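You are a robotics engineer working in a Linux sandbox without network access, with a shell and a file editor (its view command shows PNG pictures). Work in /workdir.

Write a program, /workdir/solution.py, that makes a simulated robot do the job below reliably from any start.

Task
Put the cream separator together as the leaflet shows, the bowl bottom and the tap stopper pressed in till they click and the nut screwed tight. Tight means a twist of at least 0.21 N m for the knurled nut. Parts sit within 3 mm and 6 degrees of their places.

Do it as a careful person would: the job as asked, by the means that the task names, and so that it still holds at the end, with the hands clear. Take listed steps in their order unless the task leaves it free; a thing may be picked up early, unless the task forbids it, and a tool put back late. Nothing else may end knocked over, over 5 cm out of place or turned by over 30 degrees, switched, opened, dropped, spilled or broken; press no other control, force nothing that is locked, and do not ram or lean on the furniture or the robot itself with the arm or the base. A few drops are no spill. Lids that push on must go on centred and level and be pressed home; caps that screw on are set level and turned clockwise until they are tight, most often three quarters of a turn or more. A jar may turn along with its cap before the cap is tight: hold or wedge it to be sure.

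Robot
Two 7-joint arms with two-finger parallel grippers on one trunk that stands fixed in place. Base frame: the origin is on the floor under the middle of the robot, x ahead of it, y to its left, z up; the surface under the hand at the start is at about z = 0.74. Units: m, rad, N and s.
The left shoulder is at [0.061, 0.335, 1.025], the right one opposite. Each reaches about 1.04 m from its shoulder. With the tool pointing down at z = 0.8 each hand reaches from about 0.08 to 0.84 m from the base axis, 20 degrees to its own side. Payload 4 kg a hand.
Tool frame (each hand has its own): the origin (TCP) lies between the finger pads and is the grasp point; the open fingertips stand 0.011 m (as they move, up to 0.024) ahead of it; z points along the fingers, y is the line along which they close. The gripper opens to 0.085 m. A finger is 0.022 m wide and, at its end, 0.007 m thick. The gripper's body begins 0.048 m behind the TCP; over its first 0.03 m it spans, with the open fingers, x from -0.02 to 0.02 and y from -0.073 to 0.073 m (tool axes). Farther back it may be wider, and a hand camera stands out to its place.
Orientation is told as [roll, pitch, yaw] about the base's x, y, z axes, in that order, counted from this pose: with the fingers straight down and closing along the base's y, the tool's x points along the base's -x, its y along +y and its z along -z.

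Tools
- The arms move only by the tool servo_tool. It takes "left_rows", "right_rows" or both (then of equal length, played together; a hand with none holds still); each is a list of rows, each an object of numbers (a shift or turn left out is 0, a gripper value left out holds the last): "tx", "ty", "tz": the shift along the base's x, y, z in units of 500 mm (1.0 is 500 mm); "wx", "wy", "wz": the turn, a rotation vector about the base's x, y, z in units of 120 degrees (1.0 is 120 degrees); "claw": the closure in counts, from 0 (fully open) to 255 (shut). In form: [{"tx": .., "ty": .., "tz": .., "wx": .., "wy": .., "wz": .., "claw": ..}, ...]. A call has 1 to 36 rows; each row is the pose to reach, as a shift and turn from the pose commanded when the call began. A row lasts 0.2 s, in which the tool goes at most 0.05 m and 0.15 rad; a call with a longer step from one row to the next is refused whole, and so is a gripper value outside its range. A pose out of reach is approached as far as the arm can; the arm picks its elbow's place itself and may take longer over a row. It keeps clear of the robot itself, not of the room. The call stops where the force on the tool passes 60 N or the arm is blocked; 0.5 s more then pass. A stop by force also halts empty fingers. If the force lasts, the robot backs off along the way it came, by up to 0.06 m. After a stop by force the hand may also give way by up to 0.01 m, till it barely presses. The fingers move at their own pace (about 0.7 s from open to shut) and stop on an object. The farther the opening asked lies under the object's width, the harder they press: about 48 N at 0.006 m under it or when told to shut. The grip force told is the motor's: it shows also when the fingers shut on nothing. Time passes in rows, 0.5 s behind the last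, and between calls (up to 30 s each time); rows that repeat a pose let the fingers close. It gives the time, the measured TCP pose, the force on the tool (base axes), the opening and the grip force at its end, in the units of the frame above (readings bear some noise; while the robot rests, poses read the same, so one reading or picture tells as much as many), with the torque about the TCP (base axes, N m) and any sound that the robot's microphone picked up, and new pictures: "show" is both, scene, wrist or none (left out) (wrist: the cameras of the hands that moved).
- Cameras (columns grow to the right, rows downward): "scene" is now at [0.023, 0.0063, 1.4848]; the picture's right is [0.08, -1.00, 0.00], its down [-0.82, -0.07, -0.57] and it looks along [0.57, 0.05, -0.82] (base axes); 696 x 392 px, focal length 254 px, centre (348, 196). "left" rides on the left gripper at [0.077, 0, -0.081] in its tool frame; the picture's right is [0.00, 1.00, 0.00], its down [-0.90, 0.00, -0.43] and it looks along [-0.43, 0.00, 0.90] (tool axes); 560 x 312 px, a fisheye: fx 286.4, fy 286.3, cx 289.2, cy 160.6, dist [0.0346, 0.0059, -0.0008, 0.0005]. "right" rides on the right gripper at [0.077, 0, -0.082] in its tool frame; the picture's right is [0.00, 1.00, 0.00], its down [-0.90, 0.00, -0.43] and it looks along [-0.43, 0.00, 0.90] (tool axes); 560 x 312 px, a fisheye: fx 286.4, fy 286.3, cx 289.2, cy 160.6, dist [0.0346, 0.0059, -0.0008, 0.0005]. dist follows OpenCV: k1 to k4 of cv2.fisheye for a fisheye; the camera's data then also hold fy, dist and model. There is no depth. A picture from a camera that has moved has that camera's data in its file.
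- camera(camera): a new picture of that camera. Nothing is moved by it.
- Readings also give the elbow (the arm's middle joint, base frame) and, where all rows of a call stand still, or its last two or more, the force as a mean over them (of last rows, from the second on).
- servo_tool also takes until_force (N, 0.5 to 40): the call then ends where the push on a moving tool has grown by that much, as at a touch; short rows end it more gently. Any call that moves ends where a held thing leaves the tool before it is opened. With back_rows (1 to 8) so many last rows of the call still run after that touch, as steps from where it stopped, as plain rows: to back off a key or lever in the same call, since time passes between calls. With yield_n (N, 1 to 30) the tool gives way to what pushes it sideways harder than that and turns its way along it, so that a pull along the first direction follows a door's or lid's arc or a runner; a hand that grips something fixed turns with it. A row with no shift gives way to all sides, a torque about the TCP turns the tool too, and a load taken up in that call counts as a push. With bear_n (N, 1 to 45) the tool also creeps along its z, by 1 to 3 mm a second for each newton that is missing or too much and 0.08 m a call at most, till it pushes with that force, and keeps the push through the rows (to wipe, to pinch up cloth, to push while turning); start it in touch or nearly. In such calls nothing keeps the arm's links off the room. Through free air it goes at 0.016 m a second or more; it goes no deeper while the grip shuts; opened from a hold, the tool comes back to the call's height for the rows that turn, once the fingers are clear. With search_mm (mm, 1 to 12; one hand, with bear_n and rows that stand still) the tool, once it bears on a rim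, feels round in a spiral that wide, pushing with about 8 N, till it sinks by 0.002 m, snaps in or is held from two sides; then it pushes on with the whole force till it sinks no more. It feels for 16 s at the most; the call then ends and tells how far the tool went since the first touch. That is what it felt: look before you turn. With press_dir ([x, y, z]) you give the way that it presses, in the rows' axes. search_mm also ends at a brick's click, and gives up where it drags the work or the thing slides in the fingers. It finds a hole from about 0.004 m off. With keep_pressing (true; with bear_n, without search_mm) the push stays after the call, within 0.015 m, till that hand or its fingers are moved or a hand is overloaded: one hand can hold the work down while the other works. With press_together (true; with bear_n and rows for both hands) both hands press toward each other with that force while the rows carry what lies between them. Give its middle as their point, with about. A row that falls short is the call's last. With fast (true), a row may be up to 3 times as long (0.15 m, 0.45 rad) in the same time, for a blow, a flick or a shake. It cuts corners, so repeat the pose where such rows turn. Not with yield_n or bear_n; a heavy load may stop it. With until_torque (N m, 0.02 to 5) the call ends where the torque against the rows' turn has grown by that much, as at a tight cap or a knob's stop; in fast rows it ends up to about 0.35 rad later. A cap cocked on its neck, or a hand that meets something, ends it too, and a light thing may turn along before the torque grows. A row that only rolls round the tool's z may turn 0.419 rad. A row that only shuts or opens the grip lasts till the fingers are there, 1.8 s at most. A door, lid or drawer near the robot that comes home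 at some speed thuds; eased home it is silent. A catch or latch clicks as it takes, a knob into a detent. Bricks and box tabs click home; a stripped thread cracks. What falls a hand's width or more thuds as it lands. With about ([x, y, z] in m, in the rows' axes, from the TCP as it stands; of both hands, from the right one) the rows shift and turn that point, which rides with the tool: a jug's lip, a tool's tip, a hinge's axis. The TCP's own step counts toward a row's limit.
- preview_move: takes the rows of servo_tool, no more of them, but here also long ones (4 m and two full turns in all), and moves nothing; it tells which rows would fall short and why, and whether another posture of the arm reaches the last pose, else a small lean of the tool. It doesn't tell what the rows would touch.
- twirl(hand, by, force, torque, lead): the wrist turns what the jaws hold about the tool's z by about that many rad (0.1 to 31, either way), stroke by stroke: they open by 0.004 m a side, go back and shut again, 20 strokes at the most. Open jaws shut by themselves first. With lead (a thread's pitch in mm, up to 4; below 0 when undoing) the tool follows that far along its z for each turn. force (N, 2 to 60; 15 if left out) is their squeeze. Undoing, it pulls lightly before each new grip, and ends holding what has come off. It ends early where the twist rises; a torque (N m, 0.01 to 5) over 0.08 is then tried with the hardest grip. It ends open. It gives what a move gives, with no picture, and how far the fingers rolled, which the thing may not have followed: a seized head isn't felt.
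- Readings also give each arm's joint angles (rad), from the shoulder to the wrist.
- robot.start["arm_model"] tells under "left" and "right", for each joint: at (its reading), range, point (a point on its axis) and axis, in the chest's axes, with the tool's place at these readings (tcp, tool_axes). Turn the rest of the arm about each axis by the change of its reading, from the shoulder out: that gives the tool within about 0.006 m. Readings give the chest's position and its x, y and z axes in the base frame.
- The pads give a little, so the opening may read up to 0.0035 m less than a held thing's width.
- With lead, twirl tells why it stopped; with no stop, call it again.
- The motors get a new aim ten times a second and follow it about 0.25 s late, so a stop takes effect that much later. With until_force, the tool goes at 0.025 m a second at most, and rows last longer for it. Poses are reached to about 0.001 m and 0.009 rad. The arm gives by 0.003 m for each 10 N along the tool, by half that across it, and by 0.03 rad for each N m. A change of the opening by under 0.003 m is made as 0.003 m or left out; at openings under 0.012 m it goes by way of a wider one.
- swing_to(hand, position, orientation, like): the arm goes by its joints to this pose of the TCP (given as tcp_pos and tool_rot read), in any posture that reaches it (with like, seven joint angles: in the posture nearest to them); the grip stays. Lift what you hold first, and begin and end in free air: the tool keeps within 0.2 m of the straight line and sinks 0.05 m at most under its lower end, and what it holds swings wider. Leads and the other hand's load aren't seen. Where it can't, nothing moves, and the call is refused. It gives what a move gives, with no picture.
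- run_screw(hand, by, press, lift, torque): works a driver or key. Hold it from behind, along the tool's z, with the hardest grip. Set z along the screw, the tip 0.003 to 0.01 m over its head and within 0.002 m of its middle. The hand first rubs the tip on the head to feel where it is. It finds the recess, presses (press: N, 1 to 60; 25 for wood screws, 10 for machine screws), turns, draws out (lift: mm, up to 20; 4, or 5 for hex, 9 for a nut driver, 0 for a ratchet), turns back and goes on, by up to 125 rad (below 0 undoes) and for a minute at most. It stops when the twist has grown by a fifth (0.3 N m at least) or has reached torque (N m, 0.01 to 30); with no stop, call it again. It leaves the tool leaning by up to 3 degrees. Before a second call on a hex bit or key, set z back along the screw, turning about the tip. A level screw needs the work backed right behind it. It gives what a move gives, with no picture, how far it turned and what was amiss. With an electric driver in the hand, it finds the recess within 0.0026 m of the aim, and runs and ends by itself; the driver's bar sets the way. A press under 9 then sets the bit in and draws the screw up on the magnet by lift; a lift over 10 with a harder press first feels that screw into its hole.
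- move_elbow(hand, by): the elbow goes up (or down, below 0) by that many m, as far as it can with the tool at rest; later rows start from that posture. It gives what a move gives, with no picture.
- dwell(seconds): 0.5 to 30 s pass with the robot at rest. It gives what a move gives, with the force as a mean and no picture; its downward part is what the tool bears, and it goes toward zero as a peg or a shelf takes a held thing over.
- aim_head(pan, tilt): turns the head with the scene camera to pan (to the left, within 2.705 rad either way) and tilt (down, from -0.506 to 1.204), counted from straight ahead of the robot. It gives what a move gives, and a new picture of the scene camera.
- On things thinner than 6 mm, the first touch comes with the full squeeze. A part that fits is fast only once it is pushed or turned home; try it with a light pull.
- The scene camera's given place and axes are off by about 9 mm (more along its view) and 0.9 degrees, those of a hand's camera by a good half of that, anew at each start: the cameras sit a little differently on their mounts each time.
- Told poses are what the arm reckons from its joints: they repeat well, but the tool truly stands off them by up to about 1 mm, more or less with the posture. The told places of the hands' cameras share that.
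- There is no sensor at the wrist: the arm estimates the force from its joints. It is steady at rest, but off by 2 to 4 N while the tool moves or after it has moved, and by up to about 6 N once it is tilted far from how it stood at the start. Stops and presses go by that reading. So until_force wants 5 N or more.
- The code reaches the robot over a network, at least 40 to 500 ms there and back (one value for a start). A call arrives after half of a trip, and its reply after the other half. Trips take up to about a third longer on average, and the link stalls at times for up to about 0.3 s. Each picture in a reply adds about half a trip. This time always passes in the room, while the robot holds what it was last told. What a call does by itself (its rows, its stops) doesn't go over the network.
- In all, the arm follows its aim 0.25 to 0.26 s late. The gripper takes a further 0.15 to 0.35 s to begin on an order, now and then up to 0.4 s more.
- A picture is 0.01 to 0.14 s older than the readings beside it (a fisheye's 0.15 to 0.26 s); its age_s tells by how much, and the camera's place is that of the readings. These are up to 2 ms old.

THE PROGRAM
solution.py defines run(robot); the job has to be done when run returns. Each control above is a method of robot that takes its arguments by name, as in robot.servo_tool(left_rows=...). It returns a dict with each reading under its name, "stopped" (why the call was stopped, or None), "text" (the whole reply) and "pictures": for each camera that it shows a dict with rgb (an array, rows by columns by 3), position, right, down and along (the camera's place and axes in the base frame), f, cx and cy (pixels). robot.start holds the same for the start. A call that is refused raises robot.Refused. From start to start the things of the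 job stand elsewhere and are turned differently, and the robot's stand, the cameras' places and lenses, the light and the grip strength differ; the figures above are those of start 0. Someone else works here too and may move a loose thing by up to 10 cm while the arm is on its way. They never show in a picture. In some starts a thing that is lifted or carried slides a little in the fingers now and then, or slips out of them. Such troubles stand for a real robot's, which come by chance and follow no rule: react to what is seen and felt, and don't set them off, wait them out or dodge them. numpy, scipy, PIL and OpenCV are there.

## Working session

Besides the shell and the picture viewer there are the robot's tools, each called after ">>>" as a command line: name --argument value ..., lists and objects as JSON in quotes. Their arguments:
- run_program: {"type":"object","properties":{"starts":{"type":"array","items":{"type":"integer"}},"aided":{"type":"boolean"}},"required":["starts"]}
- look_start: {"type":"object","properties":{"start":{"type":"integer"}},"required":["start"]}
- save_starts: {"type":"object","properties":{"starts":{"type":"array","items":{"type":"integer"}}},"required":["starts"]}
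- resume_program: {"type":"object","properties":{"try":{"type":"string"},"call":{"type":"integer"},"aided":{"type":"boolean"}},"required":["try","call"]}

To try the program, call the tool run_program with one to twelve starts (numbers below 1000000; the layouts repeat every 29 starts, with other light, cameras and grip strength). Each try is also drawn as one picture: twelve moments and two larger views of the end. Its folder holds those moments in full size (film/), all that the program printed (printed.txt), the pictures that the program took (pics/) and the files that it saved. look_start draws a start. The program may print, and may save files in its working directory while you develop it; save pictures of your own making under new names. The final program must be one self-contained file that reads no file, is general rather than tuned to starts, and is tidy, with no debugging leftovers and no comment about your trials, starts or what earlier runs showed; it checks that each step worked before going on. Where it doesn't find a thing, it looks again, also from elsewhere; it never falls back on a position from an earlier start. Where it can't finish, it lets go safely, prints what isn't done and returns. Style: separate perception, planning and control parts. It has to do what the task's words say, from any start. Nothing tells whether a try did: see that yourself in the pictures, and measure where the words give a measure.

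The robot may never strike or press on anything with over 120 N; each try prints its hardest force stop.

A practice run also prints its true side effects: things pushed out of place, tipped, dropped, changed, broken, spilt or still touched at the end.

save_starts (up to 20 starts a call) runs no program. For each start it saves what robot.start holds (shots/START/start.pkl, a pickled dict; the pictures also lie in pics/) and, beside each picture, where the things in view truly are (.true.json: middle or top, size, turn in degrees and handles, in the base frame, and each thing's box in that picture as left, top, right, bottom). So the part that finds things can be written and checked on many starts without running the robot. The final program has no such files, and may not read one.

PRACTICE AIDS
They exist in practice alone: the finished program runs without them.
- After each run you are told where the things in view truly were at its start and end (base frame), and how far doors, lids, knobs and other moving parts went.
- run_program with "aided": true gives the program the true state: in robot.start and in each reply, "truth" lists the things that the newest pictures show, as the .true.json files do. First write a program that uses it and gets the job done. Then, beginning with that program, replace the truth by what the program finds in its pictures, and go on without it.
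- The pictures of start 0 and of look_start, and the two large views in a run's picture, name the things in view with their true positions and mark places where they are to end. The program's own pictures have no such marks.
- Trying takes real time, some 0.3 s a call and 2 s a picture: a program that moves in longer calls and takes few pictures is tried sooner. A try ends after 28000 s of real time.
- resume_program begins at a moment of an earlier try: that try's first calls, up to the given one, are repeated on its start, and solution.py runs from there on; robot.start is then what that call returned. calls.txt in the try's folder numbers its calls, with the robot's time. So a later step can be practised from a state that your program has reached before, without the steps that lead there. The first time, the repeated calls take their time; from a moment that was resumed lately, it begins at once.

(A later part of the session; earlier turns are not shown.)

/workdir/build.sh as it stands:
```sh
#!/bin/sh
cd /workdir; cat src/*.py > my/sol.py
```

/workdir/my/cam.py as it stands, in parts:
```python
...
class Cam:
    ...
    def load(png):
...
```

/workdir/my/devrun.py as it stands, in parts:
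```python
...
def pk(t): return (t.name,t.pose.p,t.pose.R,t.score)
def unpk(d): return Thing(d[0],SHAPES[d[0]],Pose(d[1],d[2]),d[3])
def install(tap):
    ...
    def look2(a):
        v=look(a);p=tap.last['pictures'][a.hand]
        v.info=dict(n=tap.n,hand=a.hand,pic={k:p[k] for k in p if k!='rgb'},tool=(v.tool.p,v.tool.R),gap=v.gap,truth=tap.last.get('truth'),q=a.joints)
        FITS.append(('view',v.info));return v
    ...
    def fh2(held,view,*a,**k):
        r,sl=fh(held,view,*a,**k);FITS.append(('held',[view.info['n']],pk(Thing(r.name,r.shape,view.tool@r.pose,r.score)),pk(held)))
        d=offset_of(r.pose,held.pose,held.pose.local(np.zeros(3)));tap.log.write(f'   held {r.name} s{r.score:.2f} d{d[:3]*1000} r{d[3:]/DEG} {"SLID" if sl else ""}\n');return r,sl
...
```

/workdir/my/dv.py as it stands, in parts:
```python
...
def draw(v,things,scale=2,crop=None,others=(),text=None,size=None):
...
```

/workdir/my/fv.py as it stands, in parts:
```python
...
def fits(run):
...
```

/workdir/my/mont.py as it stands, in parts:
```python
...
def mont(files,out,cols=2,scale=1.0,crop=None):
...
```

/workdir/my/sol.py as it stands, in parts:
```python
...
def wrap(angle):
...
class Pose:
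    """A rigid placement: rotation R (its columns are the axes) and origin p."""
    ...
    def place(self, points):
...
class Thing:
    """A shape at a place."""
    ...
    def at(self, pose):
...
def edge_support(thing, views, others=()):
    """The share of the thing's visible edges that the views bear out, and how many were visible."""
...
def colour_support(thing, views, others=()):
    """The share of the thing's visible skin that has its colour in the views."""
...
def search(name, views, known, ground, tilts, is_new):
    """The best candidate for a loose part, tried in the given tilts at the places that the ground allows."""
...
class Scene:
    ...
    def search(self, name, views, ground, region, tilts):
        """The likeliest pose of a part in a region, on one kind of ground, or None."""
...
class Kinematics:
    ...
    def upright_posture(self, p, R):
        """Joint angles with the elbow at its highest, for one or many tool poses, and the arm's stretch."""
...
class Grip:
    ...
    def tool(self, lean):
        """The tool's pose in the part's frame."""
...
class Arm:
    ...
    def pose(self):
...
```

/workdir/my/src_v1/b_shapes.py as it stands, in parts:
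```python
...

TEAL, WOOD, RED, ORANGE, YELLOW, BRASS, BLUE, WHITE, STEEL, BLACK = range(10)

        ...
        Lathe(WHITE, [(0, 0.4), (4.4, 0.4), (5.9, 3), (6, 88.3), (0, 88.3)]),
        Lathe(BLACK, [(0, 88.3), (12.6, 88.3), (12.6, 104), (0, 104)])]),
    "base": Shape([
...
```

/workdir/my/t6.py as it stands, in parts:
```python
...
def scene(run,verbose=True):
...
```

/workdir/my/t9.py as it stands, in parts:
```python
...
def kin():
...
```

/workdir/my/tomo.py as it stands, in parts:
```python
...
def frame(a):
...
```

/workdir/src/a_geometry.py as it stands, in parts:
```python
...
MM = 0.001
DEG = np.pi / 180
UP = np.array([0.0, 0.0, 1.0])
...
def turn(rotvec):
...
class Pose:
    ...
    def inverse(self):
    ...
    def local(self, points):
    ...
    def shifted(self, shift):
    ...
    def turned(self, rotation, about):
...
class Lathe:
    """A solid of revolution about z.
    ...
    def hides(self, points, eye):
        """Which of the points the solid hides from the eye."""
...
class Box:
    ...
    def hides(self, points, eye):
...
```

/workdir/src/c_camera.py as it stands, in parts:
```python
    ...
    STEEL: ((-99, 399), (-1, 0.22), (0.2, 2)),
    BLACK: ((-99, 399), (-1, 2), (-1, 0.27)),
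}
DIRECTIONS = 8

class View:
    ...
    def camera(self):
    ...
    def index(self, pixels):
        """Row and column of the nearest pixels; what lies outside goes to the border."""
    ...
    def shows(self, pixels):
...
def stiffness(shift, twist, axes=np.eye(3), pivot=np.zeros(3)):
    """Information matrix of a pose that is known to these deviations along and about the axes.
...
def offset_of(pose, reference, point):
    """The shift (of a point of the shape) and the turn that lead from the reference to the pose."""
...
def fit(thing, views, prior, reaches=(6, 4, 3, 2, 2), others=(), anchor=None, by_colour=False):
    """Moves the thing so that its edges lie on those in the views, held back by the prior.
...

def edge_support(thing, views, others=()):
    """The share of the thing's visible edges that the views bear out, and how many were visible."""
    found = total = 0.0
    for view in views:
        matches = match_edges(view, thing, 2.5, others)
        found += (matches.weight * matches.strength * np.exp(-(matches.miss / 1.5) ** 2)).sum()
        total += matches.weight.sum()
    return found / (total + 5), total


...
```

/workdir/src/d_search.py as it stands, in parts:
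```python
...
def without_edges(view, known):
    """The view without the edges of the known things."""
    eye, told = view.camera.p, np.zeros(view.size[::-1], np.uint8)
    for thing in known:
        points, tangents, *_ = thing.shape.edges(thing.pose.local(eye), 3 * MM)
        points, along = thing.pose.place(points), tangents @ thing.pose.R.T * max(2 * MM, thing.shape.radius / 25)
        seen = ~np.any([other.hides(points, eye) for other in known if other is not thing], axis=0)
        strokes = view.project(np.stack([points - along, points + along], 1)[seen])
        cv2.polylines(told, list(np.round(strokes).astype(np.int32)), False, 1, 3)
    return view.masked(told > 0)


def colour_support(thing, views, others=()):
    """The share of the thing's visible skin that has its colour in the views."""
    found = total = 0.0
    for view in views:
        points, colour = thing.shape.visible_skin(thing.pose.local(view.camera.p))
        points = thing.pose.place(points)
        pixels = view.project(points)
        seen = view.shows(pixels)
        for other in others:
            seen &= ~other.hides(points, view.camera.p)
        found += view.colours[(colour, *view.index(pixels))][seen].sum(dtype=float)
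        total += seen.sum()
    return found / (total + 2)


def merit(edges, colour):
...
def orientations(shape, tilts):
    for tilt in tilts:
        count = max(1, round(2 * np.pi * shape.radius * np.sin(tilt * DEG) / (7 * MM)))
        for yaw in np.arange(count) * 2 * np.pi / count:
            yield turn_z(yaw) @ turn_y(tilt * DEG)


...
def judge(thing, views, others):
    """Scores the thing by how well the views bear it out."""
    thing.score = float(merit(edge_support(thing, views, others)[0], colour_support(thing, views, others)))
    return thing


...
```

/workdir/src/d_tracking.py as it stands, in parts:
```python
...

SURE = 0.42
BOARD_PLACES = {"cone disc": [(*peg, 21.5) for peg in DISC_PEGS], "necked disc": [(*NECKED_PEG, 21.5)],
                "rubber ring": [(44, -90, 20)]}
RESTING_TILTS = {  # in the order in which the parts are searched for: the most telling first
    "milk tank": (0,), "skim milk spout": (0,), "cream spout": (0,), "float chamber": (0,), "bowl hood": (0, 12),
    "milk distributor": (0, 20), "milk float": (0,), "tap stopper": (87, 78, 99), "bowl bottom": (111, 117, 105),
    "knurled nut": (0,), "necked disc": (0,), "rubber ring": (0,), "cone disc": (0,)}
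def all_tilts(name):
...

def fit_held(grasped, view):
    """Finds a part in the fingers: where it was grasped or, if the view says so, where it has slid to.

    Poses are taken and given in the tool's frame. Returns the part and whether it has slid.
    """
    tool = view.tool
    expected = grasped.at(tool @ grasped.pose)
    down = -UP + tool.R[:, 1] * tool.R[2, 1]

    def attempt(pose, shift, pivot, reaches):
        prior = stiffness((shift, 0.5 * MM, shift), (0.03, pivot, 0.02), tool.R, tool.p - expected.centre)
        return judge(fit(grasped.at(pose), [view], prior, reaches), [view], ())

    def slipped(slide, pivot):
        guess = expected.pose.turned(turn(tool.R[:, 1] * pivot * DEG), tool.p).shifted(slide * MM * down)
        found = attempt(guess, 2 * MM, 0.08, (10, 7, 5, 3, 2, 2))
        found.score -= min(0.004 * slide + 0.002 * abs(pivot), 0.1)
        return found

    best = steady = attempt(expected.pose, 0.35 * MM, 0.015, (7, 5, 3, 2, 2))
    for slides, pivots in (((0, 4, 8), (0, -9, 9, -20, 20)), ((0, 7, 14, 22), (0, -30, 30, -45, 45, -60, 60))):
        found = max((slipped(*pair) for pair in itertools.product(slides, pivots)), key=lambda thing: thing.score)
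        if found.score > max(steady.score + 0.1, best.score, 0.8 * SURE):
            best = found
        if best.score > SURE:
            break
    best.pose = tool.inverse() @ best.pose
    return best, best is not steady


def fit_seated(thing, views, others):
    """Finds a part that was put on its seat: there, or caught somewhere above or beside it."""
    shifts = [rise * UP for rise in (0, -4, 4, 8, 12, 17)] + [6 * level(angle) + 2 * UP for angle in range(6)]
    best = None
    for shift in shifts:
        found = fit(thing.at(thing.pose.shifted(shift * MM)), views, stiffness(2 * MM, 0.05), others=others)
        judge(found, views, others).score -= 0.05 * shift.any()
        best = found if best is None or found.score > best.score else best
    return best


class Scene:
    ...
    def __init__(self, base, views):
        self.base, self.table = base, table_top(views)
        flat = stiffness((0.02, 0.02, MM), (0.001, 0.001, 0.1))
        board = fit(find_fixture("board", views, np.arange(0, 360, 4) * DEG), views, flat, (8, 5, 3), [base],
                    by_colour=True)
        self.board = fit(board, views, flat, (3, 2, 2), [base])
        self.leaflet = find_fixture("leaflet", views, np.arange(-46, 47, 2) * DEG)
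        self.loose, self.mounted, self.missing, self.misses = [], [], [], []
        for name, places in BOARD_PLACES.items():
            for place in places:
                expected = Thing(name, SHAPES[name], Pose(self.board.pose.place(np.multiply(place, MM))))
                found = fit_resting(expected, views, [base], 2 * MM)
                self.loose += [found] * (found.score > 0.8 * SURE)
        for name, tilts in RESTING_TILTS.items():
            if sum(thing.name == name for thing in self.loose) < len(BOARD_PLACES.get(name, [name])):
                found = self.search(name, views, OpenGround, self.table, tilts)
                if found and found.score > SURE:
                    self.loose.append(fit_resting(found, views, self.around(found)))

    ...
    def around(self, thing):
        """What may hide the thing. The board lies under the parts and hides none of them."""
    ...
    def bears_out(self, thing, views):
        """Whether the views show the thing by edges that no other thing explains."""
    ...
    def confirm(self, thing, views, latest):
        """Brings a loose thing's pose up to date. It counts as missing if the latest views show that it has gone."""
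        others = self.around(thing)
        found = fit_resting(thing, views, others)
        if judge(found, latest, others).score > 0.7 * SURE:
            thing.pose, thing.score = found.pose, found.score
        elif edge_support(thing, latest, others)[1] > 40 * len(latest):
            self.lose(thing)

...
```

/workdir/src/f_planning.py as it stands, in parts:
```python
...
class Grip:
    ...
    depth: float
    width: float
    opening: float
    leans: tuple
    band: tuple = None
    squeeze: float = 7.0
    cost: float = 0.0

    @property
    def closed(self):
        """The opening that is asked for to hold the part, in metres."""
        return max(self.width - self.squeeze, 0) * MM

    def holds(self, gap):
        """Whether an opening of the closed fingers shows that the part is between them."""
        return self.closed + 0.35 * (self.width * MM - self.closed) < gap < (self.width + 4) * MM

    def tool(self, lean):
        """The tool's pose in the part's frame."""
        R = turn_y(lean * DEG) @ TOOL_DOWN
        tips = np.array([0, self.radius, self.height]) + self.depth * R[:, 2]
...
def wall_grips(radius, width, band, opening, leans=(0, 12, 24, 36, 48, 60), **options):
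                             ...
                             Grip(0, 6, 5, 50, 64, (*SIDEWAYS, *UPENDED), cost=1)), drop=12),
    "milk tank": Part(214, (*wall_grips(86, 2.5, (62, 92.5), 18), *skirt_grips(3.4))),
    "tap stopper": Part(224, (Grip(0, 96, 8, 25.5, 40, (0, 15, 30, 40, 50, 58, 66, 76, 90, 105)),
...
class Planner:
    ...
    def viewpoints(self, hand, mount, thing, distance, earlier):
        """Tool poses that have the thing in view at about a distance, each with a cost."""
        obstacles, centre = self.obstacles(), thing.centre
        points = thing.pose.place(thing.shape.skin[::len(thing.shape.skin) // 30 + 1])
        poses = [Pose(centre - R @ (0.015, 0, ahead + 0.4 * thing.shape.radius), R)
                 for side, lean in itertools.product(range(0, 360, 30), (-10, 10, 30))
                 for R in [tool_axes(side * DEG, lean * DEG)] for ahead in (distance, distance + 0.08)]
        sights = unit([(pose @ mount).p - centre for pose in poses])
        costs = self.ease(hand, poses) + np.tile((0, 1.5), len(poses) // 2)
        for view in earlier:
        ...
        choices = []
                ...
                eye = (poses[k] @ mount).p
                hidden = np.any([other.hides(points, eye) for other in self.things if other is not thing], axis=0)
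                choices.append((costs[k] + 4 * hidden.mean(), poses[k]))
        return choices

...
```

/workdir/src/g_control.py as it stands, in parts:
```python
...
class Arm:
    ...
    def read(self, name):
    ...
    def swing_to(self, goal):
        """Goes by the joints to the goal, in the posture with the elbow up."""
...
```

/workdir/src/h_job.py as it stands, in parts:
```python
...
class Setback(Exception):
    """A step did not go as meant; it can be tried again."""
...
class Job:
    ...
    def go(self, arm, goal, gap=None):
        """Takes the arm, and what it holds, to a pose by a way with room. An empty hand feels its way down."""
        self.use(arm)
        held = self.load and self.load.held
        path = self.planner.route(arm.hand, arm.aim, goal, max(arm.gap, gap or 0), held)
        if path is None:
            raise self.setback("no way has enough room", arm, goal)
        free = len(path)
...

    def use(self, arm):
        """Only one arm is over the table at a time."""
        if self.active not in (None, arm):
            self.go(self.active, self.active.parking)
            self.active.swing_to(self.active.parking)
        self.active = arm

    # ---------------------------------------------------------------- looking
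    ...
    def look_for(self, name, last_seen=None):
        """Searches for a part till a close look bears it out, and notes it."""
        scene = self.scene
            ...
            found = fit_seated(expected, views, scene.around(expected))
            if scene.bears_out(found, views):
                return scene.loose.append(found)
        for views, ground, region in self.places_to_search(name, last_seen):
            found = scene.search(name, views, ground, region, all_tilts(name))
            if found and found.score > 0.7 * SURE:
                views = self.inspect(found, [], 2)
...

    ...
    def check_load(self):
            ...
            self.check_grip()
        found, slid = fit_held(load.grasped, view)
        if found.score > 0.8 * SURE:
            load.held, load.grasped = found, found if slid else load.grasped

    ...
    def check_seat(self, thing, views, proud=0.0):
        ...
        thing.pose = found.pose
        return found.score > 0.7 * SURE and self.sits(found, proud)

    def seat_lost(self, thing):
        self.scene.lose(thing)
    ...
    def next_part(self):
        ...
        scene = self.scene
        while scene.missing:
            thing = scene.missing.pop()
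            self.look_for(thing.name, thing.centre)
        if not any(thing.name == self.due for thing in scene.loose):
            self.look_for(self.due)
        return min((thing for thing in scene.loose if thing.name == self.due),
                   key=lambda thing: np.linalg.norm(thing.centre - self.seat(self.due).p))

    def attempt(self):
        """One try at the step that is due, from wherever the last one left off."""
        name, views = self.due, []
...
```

```bash
cd /workdir/my; cat > hd.py <<'EOF'
# in-hand fits against truth
from fv import *
def tpose(x):
    return x
if __name__=='__main__':
  for run in sys.argv[2:]:
    F,M=pickle.load(open(f'/workdir/runs/{run}/fits.pkl','rb'));I={f[1]['n']:f[1] for f in F if f[0]=='view'}
    for f in F:
        if f[0]=='held' and re.search(sys.argv[1],f[2][0]) if (re:=__import__('re')) else 0:
            i=I[f[1][0]];t=Thing(f[2][0],SHAPES[f[2][0]],Pose(f[2][1],f[2][2]),f[2][3]);tool=Pose(*i['tool']);g=tool@Pose(f[3][1],f[3][2])
            T=[x for x in i['truth'] or [] if x['name']==t.name]
            o=f"{run} {f[1][0]} {t.name} s{t.score:.2f} tilt {t.pose.tilt/DEG:.1f} (grasped {g.tilt/DEG:.1f})"
            if T:
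                x=min(T,key=lambda x:np.linalg.norm(t.centre-x['centre']));o+=f" true tilt {x.get('tilt')} err(tool) {np.round((t.centre-x['centre'])@tool.R*1000,1)} gr {np.round((g.place(t.shape.centre)-x['centre'])@tool.R*1000,1)}"
            print(o)
EOF
python hd.py 'stopper|bottom|tank' 018_start1 018_start2 018_start12 018_start14; python - <<'EOF'
import sys;sys.path.insert(0,'/workdir/my')
from fv import *
from t9 import kin
K=kin()
for s in (1,2,12,14):
    F,M=pickle.load(open(f'/workdir/runs/018_start{s}/fits.pkl','rb'));o=''
    for f in F:
        if f[0]=='view':
            i=f[1];q=K[i['hand']].upright_posture(*i['tool'])[0];d=np.abs(wrap(i['q']-q))
            if d.max()>0.7:o+=f" {i['n']}{i['hand'][0]}:{d.max():.1f}"
    print(s,o)
    if s==14:
        for f in F:
            if f[0]=='view' and 76<f[1]['n']<100: print(f[1]['n'],f[1]['q'],K[f[1]['hand']].upright_posture(*f[1]['tool'])[0])
print(pickle.load(open('/workdir/shots/0/start.pkl','rb'))['arm_model']['left']['range'])
EOF
python fv.py 018_start14 3 643 646 654 662 665 668
```

```text
018_start1 87 bowl bottom s0.54 tilt 110.6 (grasped 111.1) true tilt 111 err(tool) [ 0.7  0.3 -0.5] gr [ 1.  -0.2 -0.5]
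018_start1 91 bowl bottom s0.24 tilt 0.3 (grasped 0.6) true tilt 0 err(tool) [ 0.4 -0.9 -0.1] gr [ 0.5 -1.2 -0.1]
018_start1 496 milk tank s0.55 tilt 4.3 (grasped 1.8) true tilt 6 err(tool) [-1.5  0.7  2. ] gr [ 1.8  2.6 -2.5]
018_start1 499 milk tank s0.62 tilt 0.1 (grasped 0.1) true tilt 1 err(tool) [-0.5  0.9  2.1] gr [-0.3  1.   2.1]
018_start1 525 tap stopper s0.69 tilt 94.8 (grasped 94.0)
018_start2 117 bowl bottom s0.62 tilt 118.1 (grasped 118.1) true tilt 118 err(tool) [-0.1  0.1 -0.6] gr [-0.1  0.3 -0.6]
018_start2 120 bowl bottom s0.24 tilt 45.3 (grasped 45.2) true tilt 45 err(tool) [0.3 0.4 0.3] gr [0.3 0.4 0.2]
018_start2 152 bowl bottom s0.74 tilt 0.1 (grasped 0.1) true tilt 0 err(tool) [ 0.1  0.1 -0.1] gr [ 0.   0.1 -0.1]
018_start2 155 bowl bottom s0.72 tilt 0.2 (grasped 0.3) true tilt 0 err(tool) [-0.4  0.2 -0.4] gr [-0.4  0.  -0.4]
018_start2 564 milk tank s0.43 tilt 3.2 (grasped 1.8) true tilt 5 err(tool) [-2.7  0.8  0.3] gr [-3.5  1.9 -1.7]
018_start2 567 milk tank s0.60 tilt 0.9 (grasped 1.4) true tilt 2 err(tool) [-1.6  0.4  0.9] gr [-3.5  1.9 -0.9]
018_start2 593 tap stopper s0.68 tilt 79.3 (grasped 78.7)
018_start2 597 tap stopper s0.37 tilt 0.7 (grasped 0.9)
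018_start12 87 bowl bottom s0.56 tilt 110.9 (grasped 111.2) true tilt 111 err(tool) [ 0.6  1.1 -0.2] gr [ 0.5  1.6 -0.2]
018_start12 90 bowl bottom s0.65 tilt 0.9 (grasped 0.5) true tilt 1 err(tool) [ 0.9  0.1 -0.5] gr [1.8 0.7 0.8]
018_start14 147 bowl bottom s0.51 tilt 111.1 (grasped 111.1) true tilt 111 err(tool) [ 0.4  0.3 -0.9] gr [ 0.4 -0.  -1. ]
018_start14 150 bowl bottom s0.37 tilt 0.3 (grasped 0.2) true tilt 0 err(tool) [ 0.1  0.3 -0.5] gr [ 0.1 -0.1 -0.5]
018_start14 614 milk tank s0.64 tilt 3.3 (grasped 0.8) true tilt 4 err(tool) [-0.3 -1.1  0.9] gr [ 0.5 -3.  -2.4]
018_start14 617 milk tank s0.68 tilt 0.6 (grasped 0.3) true tilt 2 err(tool) [ 0.2 -0.7  1.7] gr [ 0.2 -0.9  1.2]
018_start14 643 tap stopper s0.65 tilt 78.7 (grasped 78.8)
018_start14 646 tap stopper s0.45 tilt 8.5 (grasped 0.4)
018_start14 654 tap stopper s0.46 tilt 14.8 (grasped 0.1)
018_start14 708 tap stopper s0.70 tilt 86.7 (grasped 82.1)
018_start14 712 tap stopper s0.69 tilt 101.8 (grasped 101.9)
018_start14 748 tap stopper s0.73 tilt 85.7 (grasped 85.8)
018_start14 752 tap stopper s0.61 tilt 0.3 (grasped 0.4)
1  37l:1.0 40l:0.8 67r:1.0 70r:0.9 82r:1.1 87r:1.1 91r:0.9 97r:0.9 163r:1.0 166r:0.7 170r:1.0 175r:0.9 178r:0.9 184r:0.9 187r:1.4 190r:1.1 194r:1.0 199r:1.0 202r:1.0 208r:1.0 211r:1.4 214r:1.0 218r:1.1 223r:1.1 226r:1.1 232r:1.1 235r:1.5 238r:1.1 242r:1.1 247r:1.1 250r:1.0 256r:1.0 259r:1.5 262r:1.2 266r:1.0 271r:1.0 274r:1.0 280r:1.0 283r:1.0 286r:1.2 290r:1.1 295r:1.0 298r:1.0 304r:1.0 307r:1.0 310r:1.1 314r:1.1 319r:1.1 322r:1.0 328r:1.0 331r:1.4 334r:1.1 338r:1.0 343r:1.0 346r:1.0 352r:1.0 355r:1.4 358r:1.1 362r:1.0 367r:1.0 370r:1.0 399l:0.9 405l:0.9
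2  37l:0.7 329r:0.9 401r:0.8 416r:0.8 422r:0.8 425r:1.1 428r:0.7
12  37l:1.1 40l:0.9 90r:0.8 96r:0.8 113l:1.0 187r:1.0 194r:0.8 199r:0.7 211r:0.7 218r:0.9 223r:0.9 226r:0.9 232r:0.9 235r:1.0 238r:1.0 242r:1.2 247r:1.2 250r:0.9 256r:0.9 259r:1.0 262r:1.0 266r:1.1 271r:1.1 274r:1.1 280r:1.1 283r:1.2 286r:1.2 290r:1.4 295r:1.4 299r:1.2 302r:0.9 306r:1.7 309r:1.0
14  37l:1.1 40l:0.9 88l:1.1 91l:2.4 97l:2.1 100l:2.5 103l:2.5 106l:1.9 150l:0.9 156l:0.9 390r:0.7 404r:0.7 646r:0.9 654r:0.8 662r:0.9 686r:0.8 761l:0.8
78 [0.785 0.668 0.216 1.323 0.031 1.091 1.984] [ 0.668  0.666 -0.     1.317  0.184  1.1    1.871]
82 [ 0.248  0.813 -0.105  1.539 -0.531  0.792  2.386] [ 0.312  0.807 -0.     1.543 -0.625  0.824  2.455]
85 [ 0.937  0.365  0.583  1.26  -0.223  1.4    0.141] [ 0.565  0.342 -0.     1.246  0.005  1.379 -0.04 ]
88 [ 1.979  0.185  1.096  1.806  0.305  0.942 -1.061] [ 1.064  0.127 -0.     1.781  0.538  1.031 -1.3  ]
91 [ 2.402 -0.874  1.604  1.363  0.466  1.361  0.942] [-0.028  0.447  0.     1.333 -0.528  1.402  1.7  ]
97 [ 1.623 -0.846  1.014  1.817  0.908  1.504 -0.597] [-0.447 -0.018  0.     1.793 -0.175  1.057  0.513]
[[-3.05433, 3.05433], [-2.19911, 2.19911], [-3.05433, 3.05433], [0.03491, 2.53073], [-3.05433, 3.05433], [-2.04204, 2.04204], [-3.05433, 3.05433]]Traceback (most recent call last):
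  File "/workdir/my/fv.py", line 12, in <module>
    run=sys.argv[1];F,view,I=fits(run);ims=[]
                             ~~~~^^^^^
  File "/workdir/my/fv.py", line 10, in fits
    return [(f[0],f[1],Thing(f[2][0],SHAPES[f[2][0]],Pose(f[2][1],f[2][2]),f[2][3])) for f in F if f[0]!='view'],view,I
                             ~~~~^^^
TypeError: 'NoneType' object is not subscriptable
```

View /workdir/my/a.png

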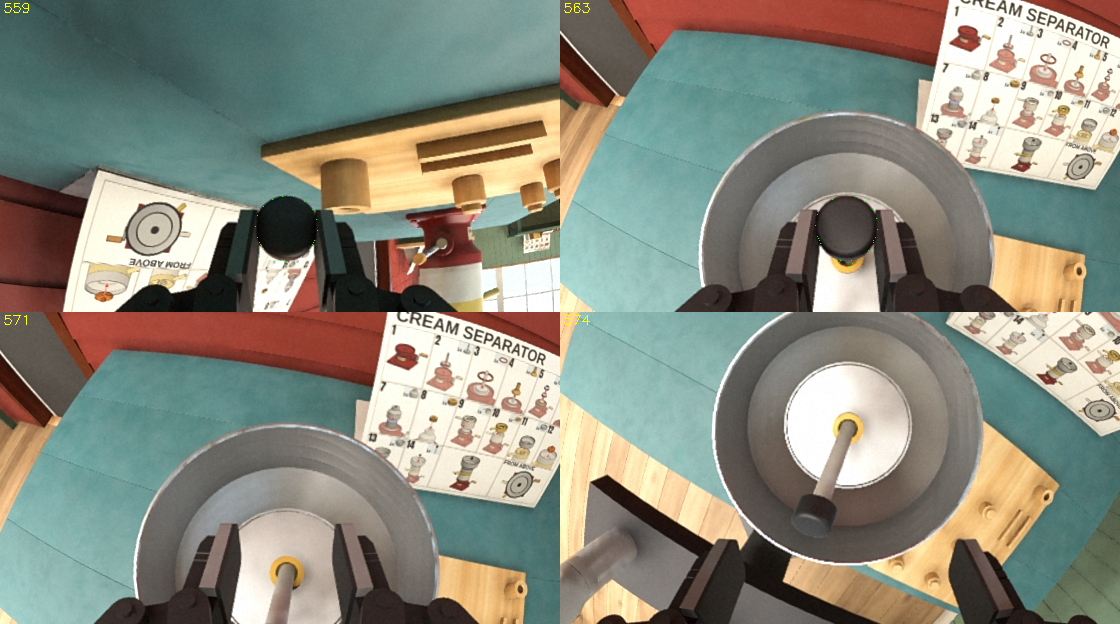

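```bash
cd /workdir/my; sed -i "s/for f in F if f\[0\]!='view'\],view,I/for f in F if f[0] not in('view','plan') and f[2]],view,I/" fv.py; python fv.py 018_start14 3 643f 646f 654f 662f 665f 668f 708f 752f 748f
```

```text
(no output)
```

View /workdir/my/a.png

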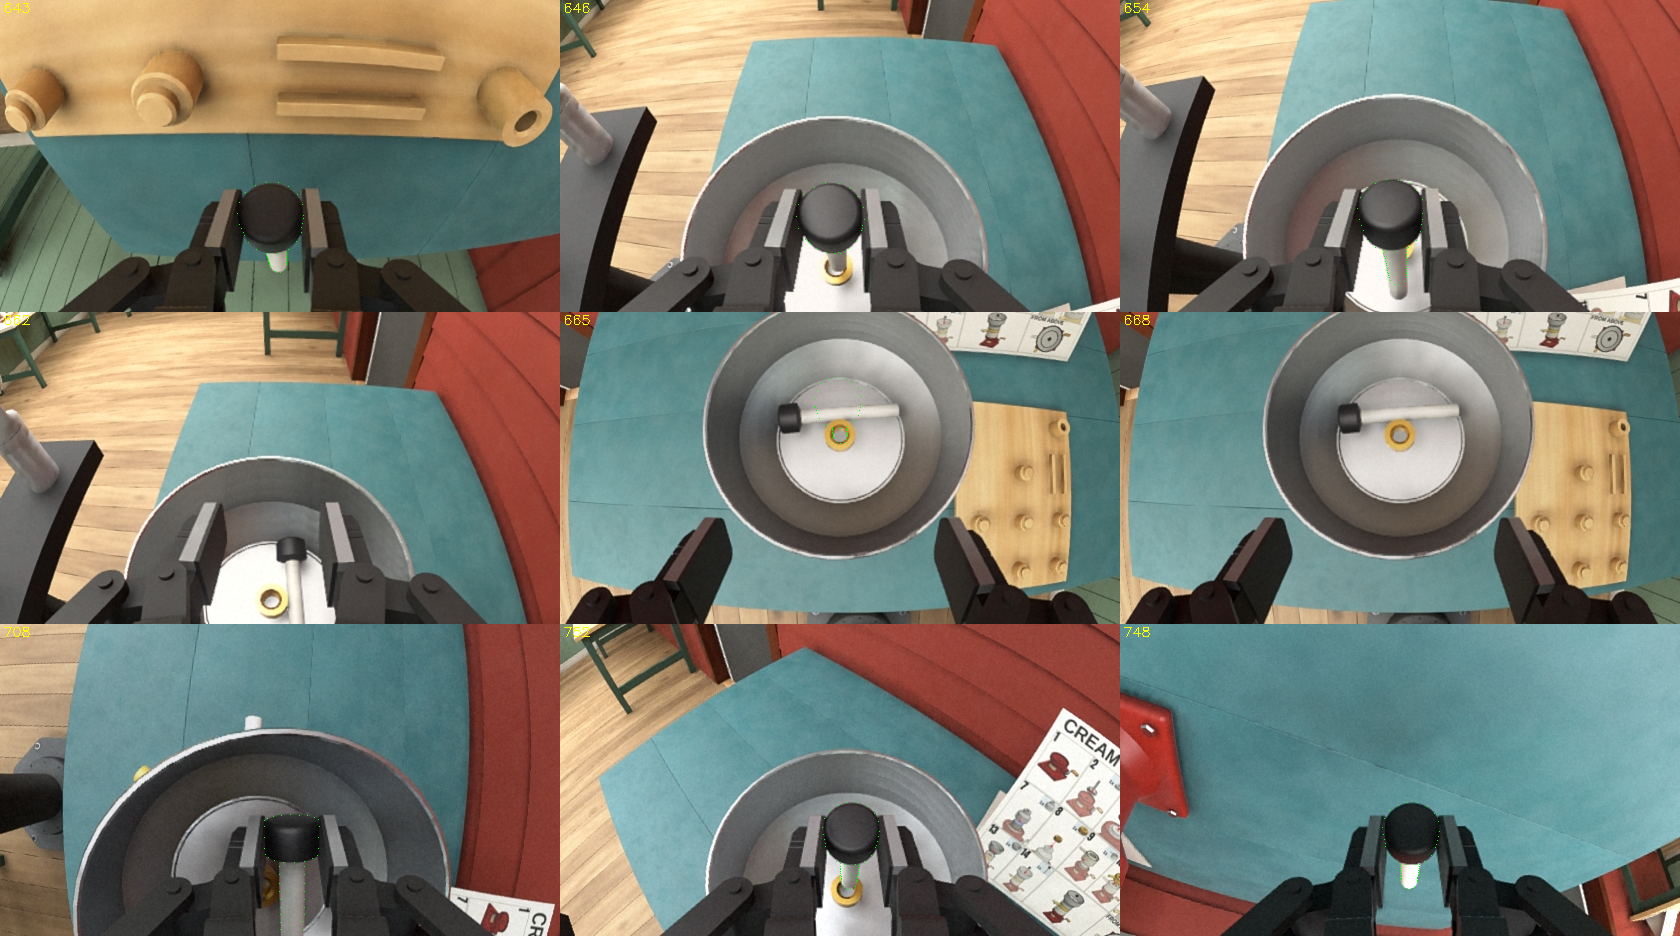

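```bash
cd /workdir/my; cat > t14.py <<'EOF'
from fv import *
import devrun
def helds(run):
    F,view,I=fits(run);R,M=pickle.load(open(f'/workdir/runs/{run}/fits.pkl','rb'))
    return {f[1][0]:(devrun.unpk(f[3]),devrun.unpk(f[2])) for f in R if f[0]=='held'},view
if __name__=='__main__':
  ims=[]
  for a in sys.argv[1:]:
    run,n=a.split(':');n=int(n);H,view=helds(run);v=view(n);g=H[n][0];e=g.at(v.tool@g.pose)
    print(a,edge_support(e,[v]),colour_support(e,[v]),'fitted',edge_support(H[n][1],[v]),colour_support(H[n][1],[v]))
    for T in([],[e]): ims.append(draw(v,T,crop=(e.centre,min(e.shape.radius*1.1,0.045)),size=400,text=a))
  mont(ims,'/workdir/my/a.png',4)
EOF
python t14.py 018_start14:646 018_start2:597 018_start1:91 018_start2:120 018_start14:150 018_start14:752
```

```text
018_start14:646 (np.float64(0.5983744804348333), np.float64(26.11958005338856)) 0.012490408761160714 fitted (np.float64(0.6760300962061103), np.float64(16.042932724374495)) 0.24091045673076922
018_start2:597 (np.float64(0.3379738442318867), np.float64(53.91541665291368)) 0.5276880508814102 fitted (np.float64(0.3674443486986009), np.float64(52.92667727859874)) 0.5375350560897436
018_start1:91 (np.float64(0.21052007270836312), np.float64(80.69999999999999)) 0.30339194243808965 fitted (np.float64(0.299828370869118), np.float64(77.69999999999999)) 0.329833984375
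018_start2:120 (np.float64(0.5938690622224504), np.float64(37.4)) 0.006967905405405405 fitted (np.float64(0.5928565546724869), np.float64(37.4)) 0.007535367398648648
018_start14:150 (np.float64(0.343901303576826), np.float64(29.0)) 0.7568547175480769 fitted (np.float64(0.373236039805889), np.float64(29.0)) 0.79608154296875
018_start14:752 (np.float64(0.5557569758284459), np.float64(28.605541800532517)) 0.4835611979166667 fitted (np.float64(0.6140112639976121), np.float64(28.53840621659929)) 0.50828857421875
```

View /workdir/my/a.png

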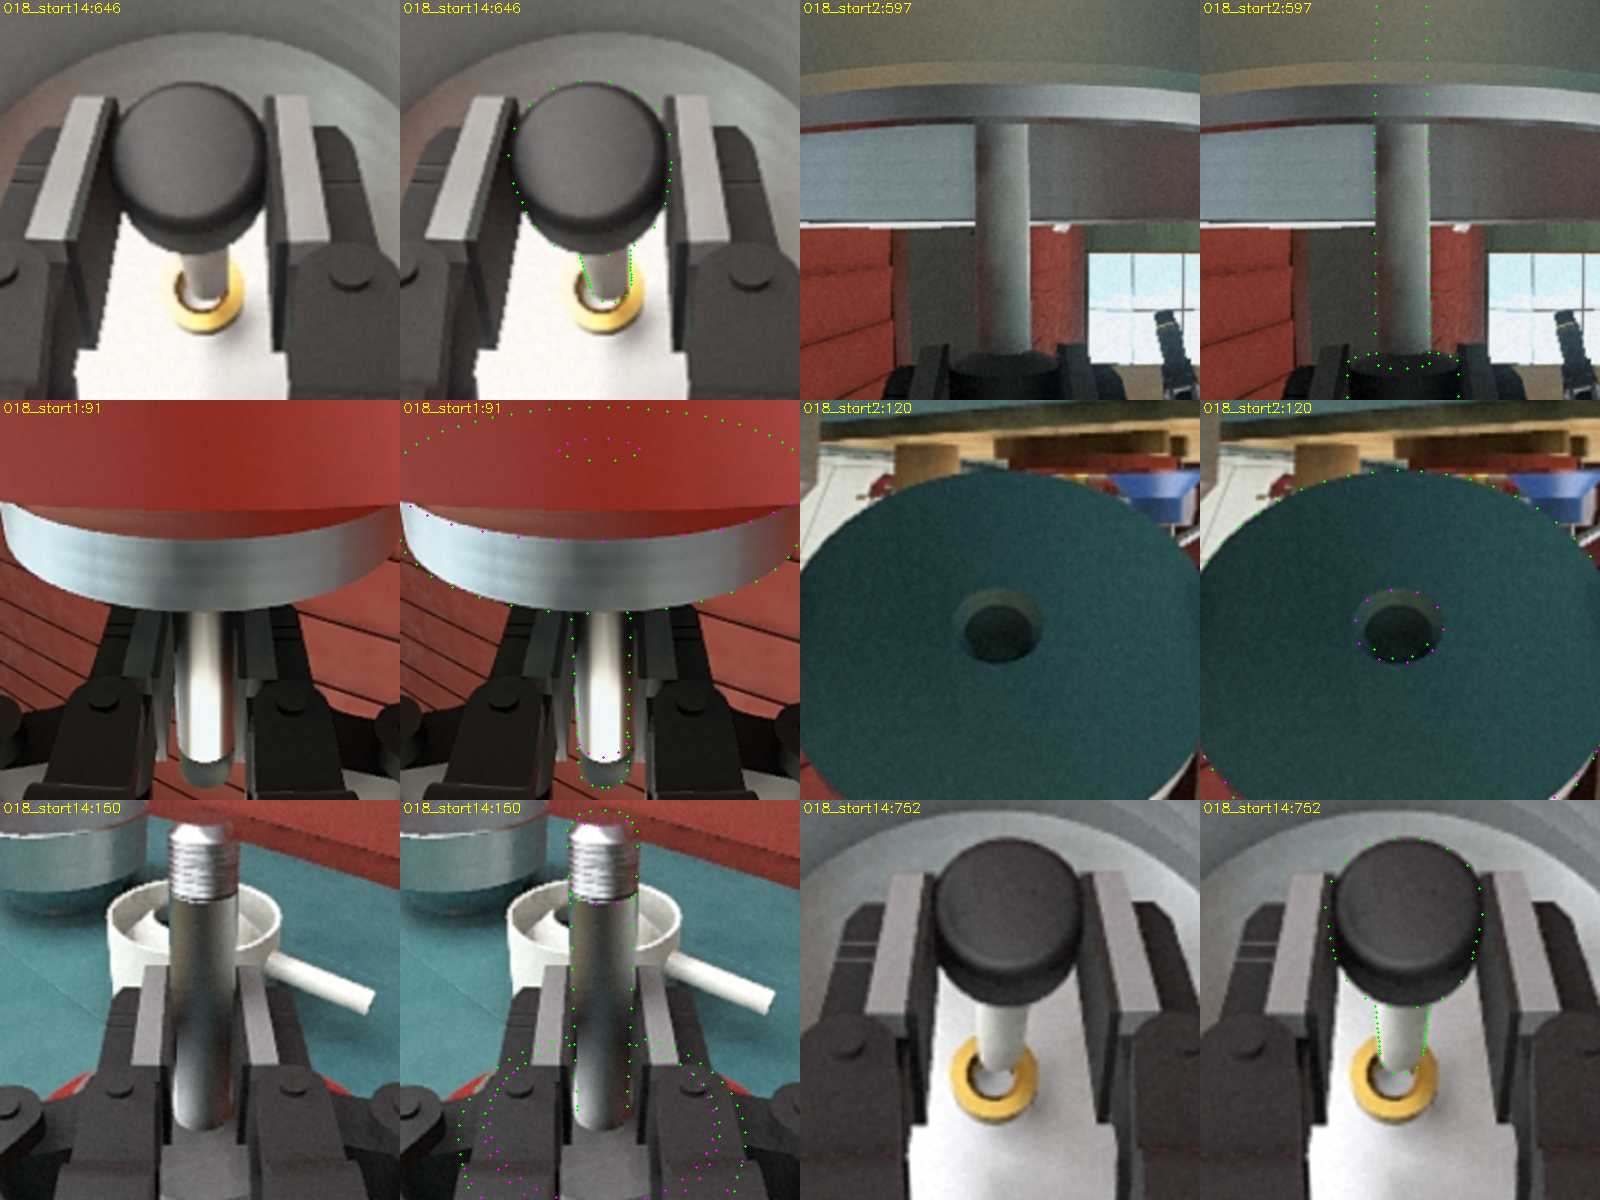

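```bash
cd /workdir; python - <<'EOF'
def sub(p,*pairs):
    s=open(p).read()
    for a,b in zip(pairs[::2],pairs[1::2]):
        assert s.count(a)==1,(p,a,s.count(a));s=s.replace(a,b)
    open(p,'w').write(s)
open('my/ed.py','w').write('''def sub(p,*pairs):
    p='/workdir/'+p;s=open(p).read()
    for a,b in zip(pairs[::2],pairs[1::2]):
        assert s.count(a)==1,(p,a,s.count(a));s=s.replace(a,b)
    open(p,'w').write(s)
def between(p,a,b,new):
    p='/workdir/'+p;s=open(p).read();i=s.index(a);j=s.index(b,i) if b else len(s)
    open(p,'w').write(s[:i]+new+s[j:])
''')
import sys;sys.path.insert(0,'my');from ed import *
sub('src/b_shapes.py',"STEEL, BLACK = range(10)","STEEL, BLACK, DARK = range(11)","Lathe(BLACK, [(0, 88.3)","Lathe(DARK, [(0, 88.3)")
sub('src/c_camera.py',"    BLACK: ((-99, 399), (-1, 2), (-1, 0.27)),\n","    BLACK: ((-99, 399), (-1, 2), (-1, 0.27)),\n    DARK: ((-99, 399), (-1, 0.35), (-1, 0.46)),\n",
'''def edge_support(thing, views, others=()):
    """The share of the thing's visible edges that the views bear out, and how many were visible."""
''','''def edge_support(thing, views, others=()):
    """How many of the thing's edge points the views bear out, and how many are visible."""
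''',"    return found / (total + 5), total\n","    return found, total\n")
sub('src/d_search.py',"        seen = ~np.any([other.hides(points, eye) for other in known if other is not thing], axis=0)\n","        seen = ~hidden_by([other for other in known if other is not thing], points, eye)\n",
'''        seen = view.shows(pixels)
        for other in others:
            seen &= ~other.hides(points, view.camera.p)
''','''        seen = view.shows(pixels) & ~hidden_by(others, points, view.camera.p)
''',
"    thing.score = float(merit(edge_support(thing, views, others)[0], colour_support(thing, views, others)))\n",
"    found, total = edge_support(thing, views, others)\n    thing.score = float(merit(found / (total + 5), colour_support(thing, views, others)))\n",
"count = max(1, round(2 * np.pi * shape.radius * np.sin(tilt * DEG) / (7 * MM)))","count = max(1, round(2 * np.pi * min(shape.radius, 0.07) * np.sin(tilt * DEG) / (7 * MM)))")
sub('src/c_camera.py','''    for other in others:
        keep &= ~other.hides(points, eye)
''','''    keep &= ~hidden_by(others, points, eye)
''')
sub('src/f_planning.py',"hidden = np.any([other.hides(points, eye) for other in self.things if other is not thing], axis=0)","hidden = hidden_by([other for other in self.things if other is not thing], points, eye)",
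"< gap < (self.width + 4) * MM","< gap < (self.width + 6) * MM","*wall_grips(86, 2.5, (62, 92.5), 18)","*wall_grips(86, 3, (62, 92.5), 18)")
open('src/a_geometry.py','a').write('''

def hidden_by(things, points, eye):
    return np.any([np.zeros(len(points), bool), *(thing.hides(points, eye) for thing in things)], axis=0)
''')
between('src/d_tracking.py',"def fit_held(","def fit_seated",'''def fit_held(grasped, view, others):
    """Finds a part in the fingers: where it was grasped or, if the view says so, where it has slid to.

    Poses are taken and given in the tool's frame. Returns the part and whether it has slid.
    """
    tool = view.tool
    expected = grasped.at(tool @ grasped.pose)
    down = -UP + tool.R[:, 1] * tool.R[2, 1]
    edge_count = edge_support(expected, [view], others)[1] + 5

    def attempt(pose, shift, pivot, reaches):
        prior = stiffness((shift, 0.5 * MM, shift), (0.03, pivot, 0.02), tool.R, tool.p - expected.centre)
        thing = fit(grasped.at(pose), [view], prior, reaches, others)
        found, total = edge_support(thing, [view], others)
        thing.score = CHANCE + (found - CHANCE * (total + 5)) / max(edge_count, total + 5)
        return thing

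    def slipped(slide, pivot):
        guess = expected.pose.turned(turn(tool.R[:, 1] * pivot * DEG), tool.p).shifted(slide * MM * down)
        thing = attempt(guess, 2 * MM, 0.08, (10, 7, 5, 3, 2, 2))
        thing.score -= min(0.004 * slide + 0.002 * abs(pivot), 0.1)
        return thing

    best = steady = attempt(expected.pose, 0.35 * MM, 0.015, (7, 5, 3, 2, 2))
    for slides, pivots in (((0, 4, 8), (0, -9, 9, -20, 20)), ((0, 7, 14, 22), (0, -30, 30, -45, 45, -60, 60))):
        rival = max((slipped(*pair) for pair in itertools.product(slides, pivots)), key=lambda thing: thing.score)
        if rival.score > max(steady.score + 0.1, best.score, CHANCE):
            best = rival
        if best.score > SURE:
            break
    best.pose = tool.inverse() @ best.pose
    return best, best is not steady


''')
sub('src/d_tracking.py',"SURE = 0.42\n","SURE = 0.42  # the score from which a fit counts as a find\nCHANCE = 0.34  # the score that a wrong fit may reach in clutter\n",
"if judge(found, latest, others).score > 0.7 * SURE:","if judge(found, latest, others).score > CHANCE:","(found.score > 0.8 * SURE)","(found.score > CHANCE)")
sub('src/g_control.py','''    @property
    def joints(self):
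        return self.read("joint angles")
''','''    @property
    def twisted(self):
        """Whether the upper arm has wound itself far from the posture that is planned with."""
        return np.abs(self.read("joint angles")[[0, 2]]).max() > 2.1
''')
sub('my/devrun.py',"q=a.joints","q=a.read('joint angles')","pk(held)))","pk(held),[pk(t) for t in a[0]]))")
sub('src/h_job.py','''        self.use(arm)
        held = self.load and self.load.held
''','''        self.use(arm)
        if arm.twisted and goal is not arm.parking:
            self.park(arm)
        held = self.load and self.load.held
''','''    def use(self, arm):
        """Only one arm is over the table at a time."""
        if self.active not in (None, arm):
            self.go(self.active, self.active.parking)
            self.active.swing_to(self.active.parking)
        self.active = arm
''','''    def park(self, arm):
        """Takes the arm aside and puts its elbow up again."""
        self.go(arm, arm.parking)
        arm.swing_to(arm.parking)

    def use(self, arm):
        """Only one arm is over the table at a time."""
        if self.active not in (None, arm):
            self.park(self.active)
        self.active = arm
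''','''        found, slid = fit_held(load.grasped, view)
        if found.score > 0.8 * SURE:''','''        found, slid = fit_held(load.grasped, view, self.scene.around(load.thing))
        if found.score > CHANCE:''',
'''        """Searches for a part till a close look bears it out, and notes it."""''','''        """Searches for a part till a close look bears it out, and returns it; or else None."""''',
'''            if scene.bears_out(found, views):
                return scene.loose.append(found)
        for views''','''            if scene.bears_out(found, views):
                return found
        for views''',
'''            found = scene.search(name, views, ground, region, all_tilts(name))
''','''            found = scene.search(name, views, ground, region, RESTING_TILTS[name])
            if not found or found.score < PLAIN:
                found = scene.search(name, views, ground, region, all_tilts(name))
''','''                    return scene.loose.append(found)
        raise Setback(f"the {name} is nowhere to be seen")
''','''                    return found
        return None
''','''        while scene.missing:
            thing = scene.missing.pop()
            self.look_for(thing.name, thing.centre)
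        if not any(thing.name == self.due for thing in scene.loose):
            self.look_for(self.due)
''','''        while scene.missing:
            thing = scene.missing[-1]
            found = self.look_for(thing.name, thing.centre)
            scene.missing.remove(thing)
            scene.loose += [found] * bool(found)
        if not any(thing.name == self.due for thing in scene.loose):
            if not (found := self.look_for(self.due)):
                raise Setback(f"the {self.due} is nowhere to be seen")
            scene.loose.append(found)
''')
sub('src/d_tracking.py',"SURE = 0.42  #","PLAIN = 0.62  # the score from which no better fit is looked for\nSURE = 0.42  #")
EOF
./build.sh; cd my; cat > t15.py <<'EOF'
# refit all in-hand views with the current code, against truth
from t14 import *
def one(run):
    F,view,I=fits(run);R,M=pickle.load(open(f'/workdir/runs/{run}/fits.pkl','rb'));out=[];things=[]
    for f in R:
        if f[0]=='plan': things=[devrun.unpk(t) for t in f[3] if not(t[0]==f[2][0] and np.allclose(t[1],f[2][1])) and t[0]!='board']
        if f[0]=='held':
            n=f[1][0];v=view(n);g=devrun.unpk(f[3]);r,sl=fit_held(g,v,things);t=r.at(v.tool@r.pose);e=g.at(v.tool@g.pose)
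            T=[x for x in I[n]['truth'] or [] if x['name']==t.name and 'spout' not in t.name];err=''
            if T:
                x=min(T,key=lambda x:np.linalg.norm(t.centre-x['centre']));E=np.linalg.norm(t.centre-x['centre'])*1000;err=f"e{E:.1f}/g{np.linalg.norm(e.centre-x['centre'])*1000:.1f} t{t.pose.tilt/DEG:.0f}/{x.get('tilt')}"
            d=offset_of(r.pose,g.pose,g.pose.local(np.zeros(3)))
            if sl or r.score<0.45 or (T and E>2): out.append(f"{run} {n} {t.name} s{r.score:.2f}(was {f[2][3]:.2f}) {'SLID' if sl else ''} d{np.linalg.norm(d[:3])*1000:.1f} r{d[4]/DEG:.1f} {err}")
    print('\n'.join(out),flush=True)
if __name__=='__main__':
    import multiprocessing as mp;cv2.setNumThreads(1)
    with mp.Pool(2) as p:p.map(one,sys.argv[1:],1)
EOF
export OMP_NUM_THREADS=1 OPENBLAS_NUM_THREADS=1; time python t15.py 018_start1 018_start2 018_start12 018_start14; grep -h "   rest" ../runs/018*/log.txt | awk '{for(i=1;i<=NF;i++) if($i~/^s0/) print substr($i,2,3)}' | sort | uniq -c | tr '\n' ' '
```

```text
018_start1 126 rubber ring s0.68(was 0.68)  d0.5 r-0.1 e2.0/g3.2 t1/1
018_start1 496 milk tank s0.55(was 0.55) SLID d2.2 r0.2 e2.6/g4.0 t4/6
018_start1 499 milk tank s0.62(was 0.62)  d0.0 r-0.0 e2.4/g2.3 t0/1
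018_start2 564 milk tank s0.43(was 0.43)  d0.1 r0.6 e2.9/g4.3 t3/5
018_start2 567 milk tank s0.60(was 0.60) SLID d1.6 r0.1 e1.9/g4.1 t1/2
018_start12 90 bowl bottom s0.64(was 0.65) SLID d1.6 r1.3 e1.1/g2.1 t1/1
018_start12 127 rubber ring s0.69(was 0.69)  d0.6 r-0.2 e2.1/g2.4 t0/1
018_start12 130 rubber ring s0.66(was 0.60)  d0.5 r-0.2 e2.0/g2.3 t1/1
018_start14 150 bowl bottom s0.37(was 0.37)  d0.2 r-0.0 e0.6/g0.5 t0/0
018_start14 614 milk tank s0.64(was 0.64) SLID d0.4 r-0.8 e1.5/g3.9 t3/4
018_start14 654 tap stopper s0.55(was 0.46) SLID d1.4 r1.4 
018_start14 708 tap stopper s0.68(was 0.70) SLID d0.3 r-3.1 
      3 0.3       9 0.4      14 0.5      53 0.6     135 0.7      58 0.8 
real	0m34.510s
user	0m54.584s
sys	0m0.191s
```

```bash
cd /workdir; python - <<'EOF'
import sys;sys.path.insert(0,'my');from ed import *
sub('src/d_tracking.py',"/ max(edge_count, total + 5)","/ edge_count")
EOF
./build.sh; cd my; export OMP_NUM_THREADS=1 OPENBLAS_NUM_THREADS=1; time python t15.py 018_start1 018_start2 018_start12 018_start14
```

```text
018_start1 126 rubber ring s0.69(was 0.68)  d0.5 r-0.1 e2.0/g3.2 t1/1
018_start1 496 milk tank s0.56(was 0.55) SLID d2.2 r0.2 e2.6/g4.0 t4/6
018_start1 499 milk tank s0.62(was 0.62)  d0.0 r-0.0 e2.4/g2.3 t0/1
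018_start2 564 milk tank s0.43(was 0.43)  d0.1 r0.6 e2.9/g4.3 t3/5
018_start2 567 milk tank s0.61(was 0.60) SLID d1.6 r0.1 e1.9/g4.1 t1/2
018_start12 90 bowl bottom s0.64(was 0.65) SLID d1.6 r1.3 e1.1/g2.1 t1/1
018_start12 127 rubber ring s0.70(was 0.69)  d0.6 r-0.2 e2.1/g2.4 t0/1
018_start12 130 rubber ring s0.68(was 0.60)  d0.5 r-0.2 e2.0/g2.3 t1/1
018_start14 150 bowl bottom s0.37(was 0.37)  d0.2 r-0.0 e0.6/g0.5 t0/0
018_start14 614 milk tank s0.68(was 0.64) SLID d0.4 r-0.8 e1.5/g3.9 t3/4
018_start14 654 tap stopper s0.71(was 0.46) SLID d4.6 r-14.8 
018_start14 708 tap stopper s0.68(was 0.70) SLID d0.3 r-3.1 
real	0m34.413s
user	0m53.671s
sys	0m0.115s
```

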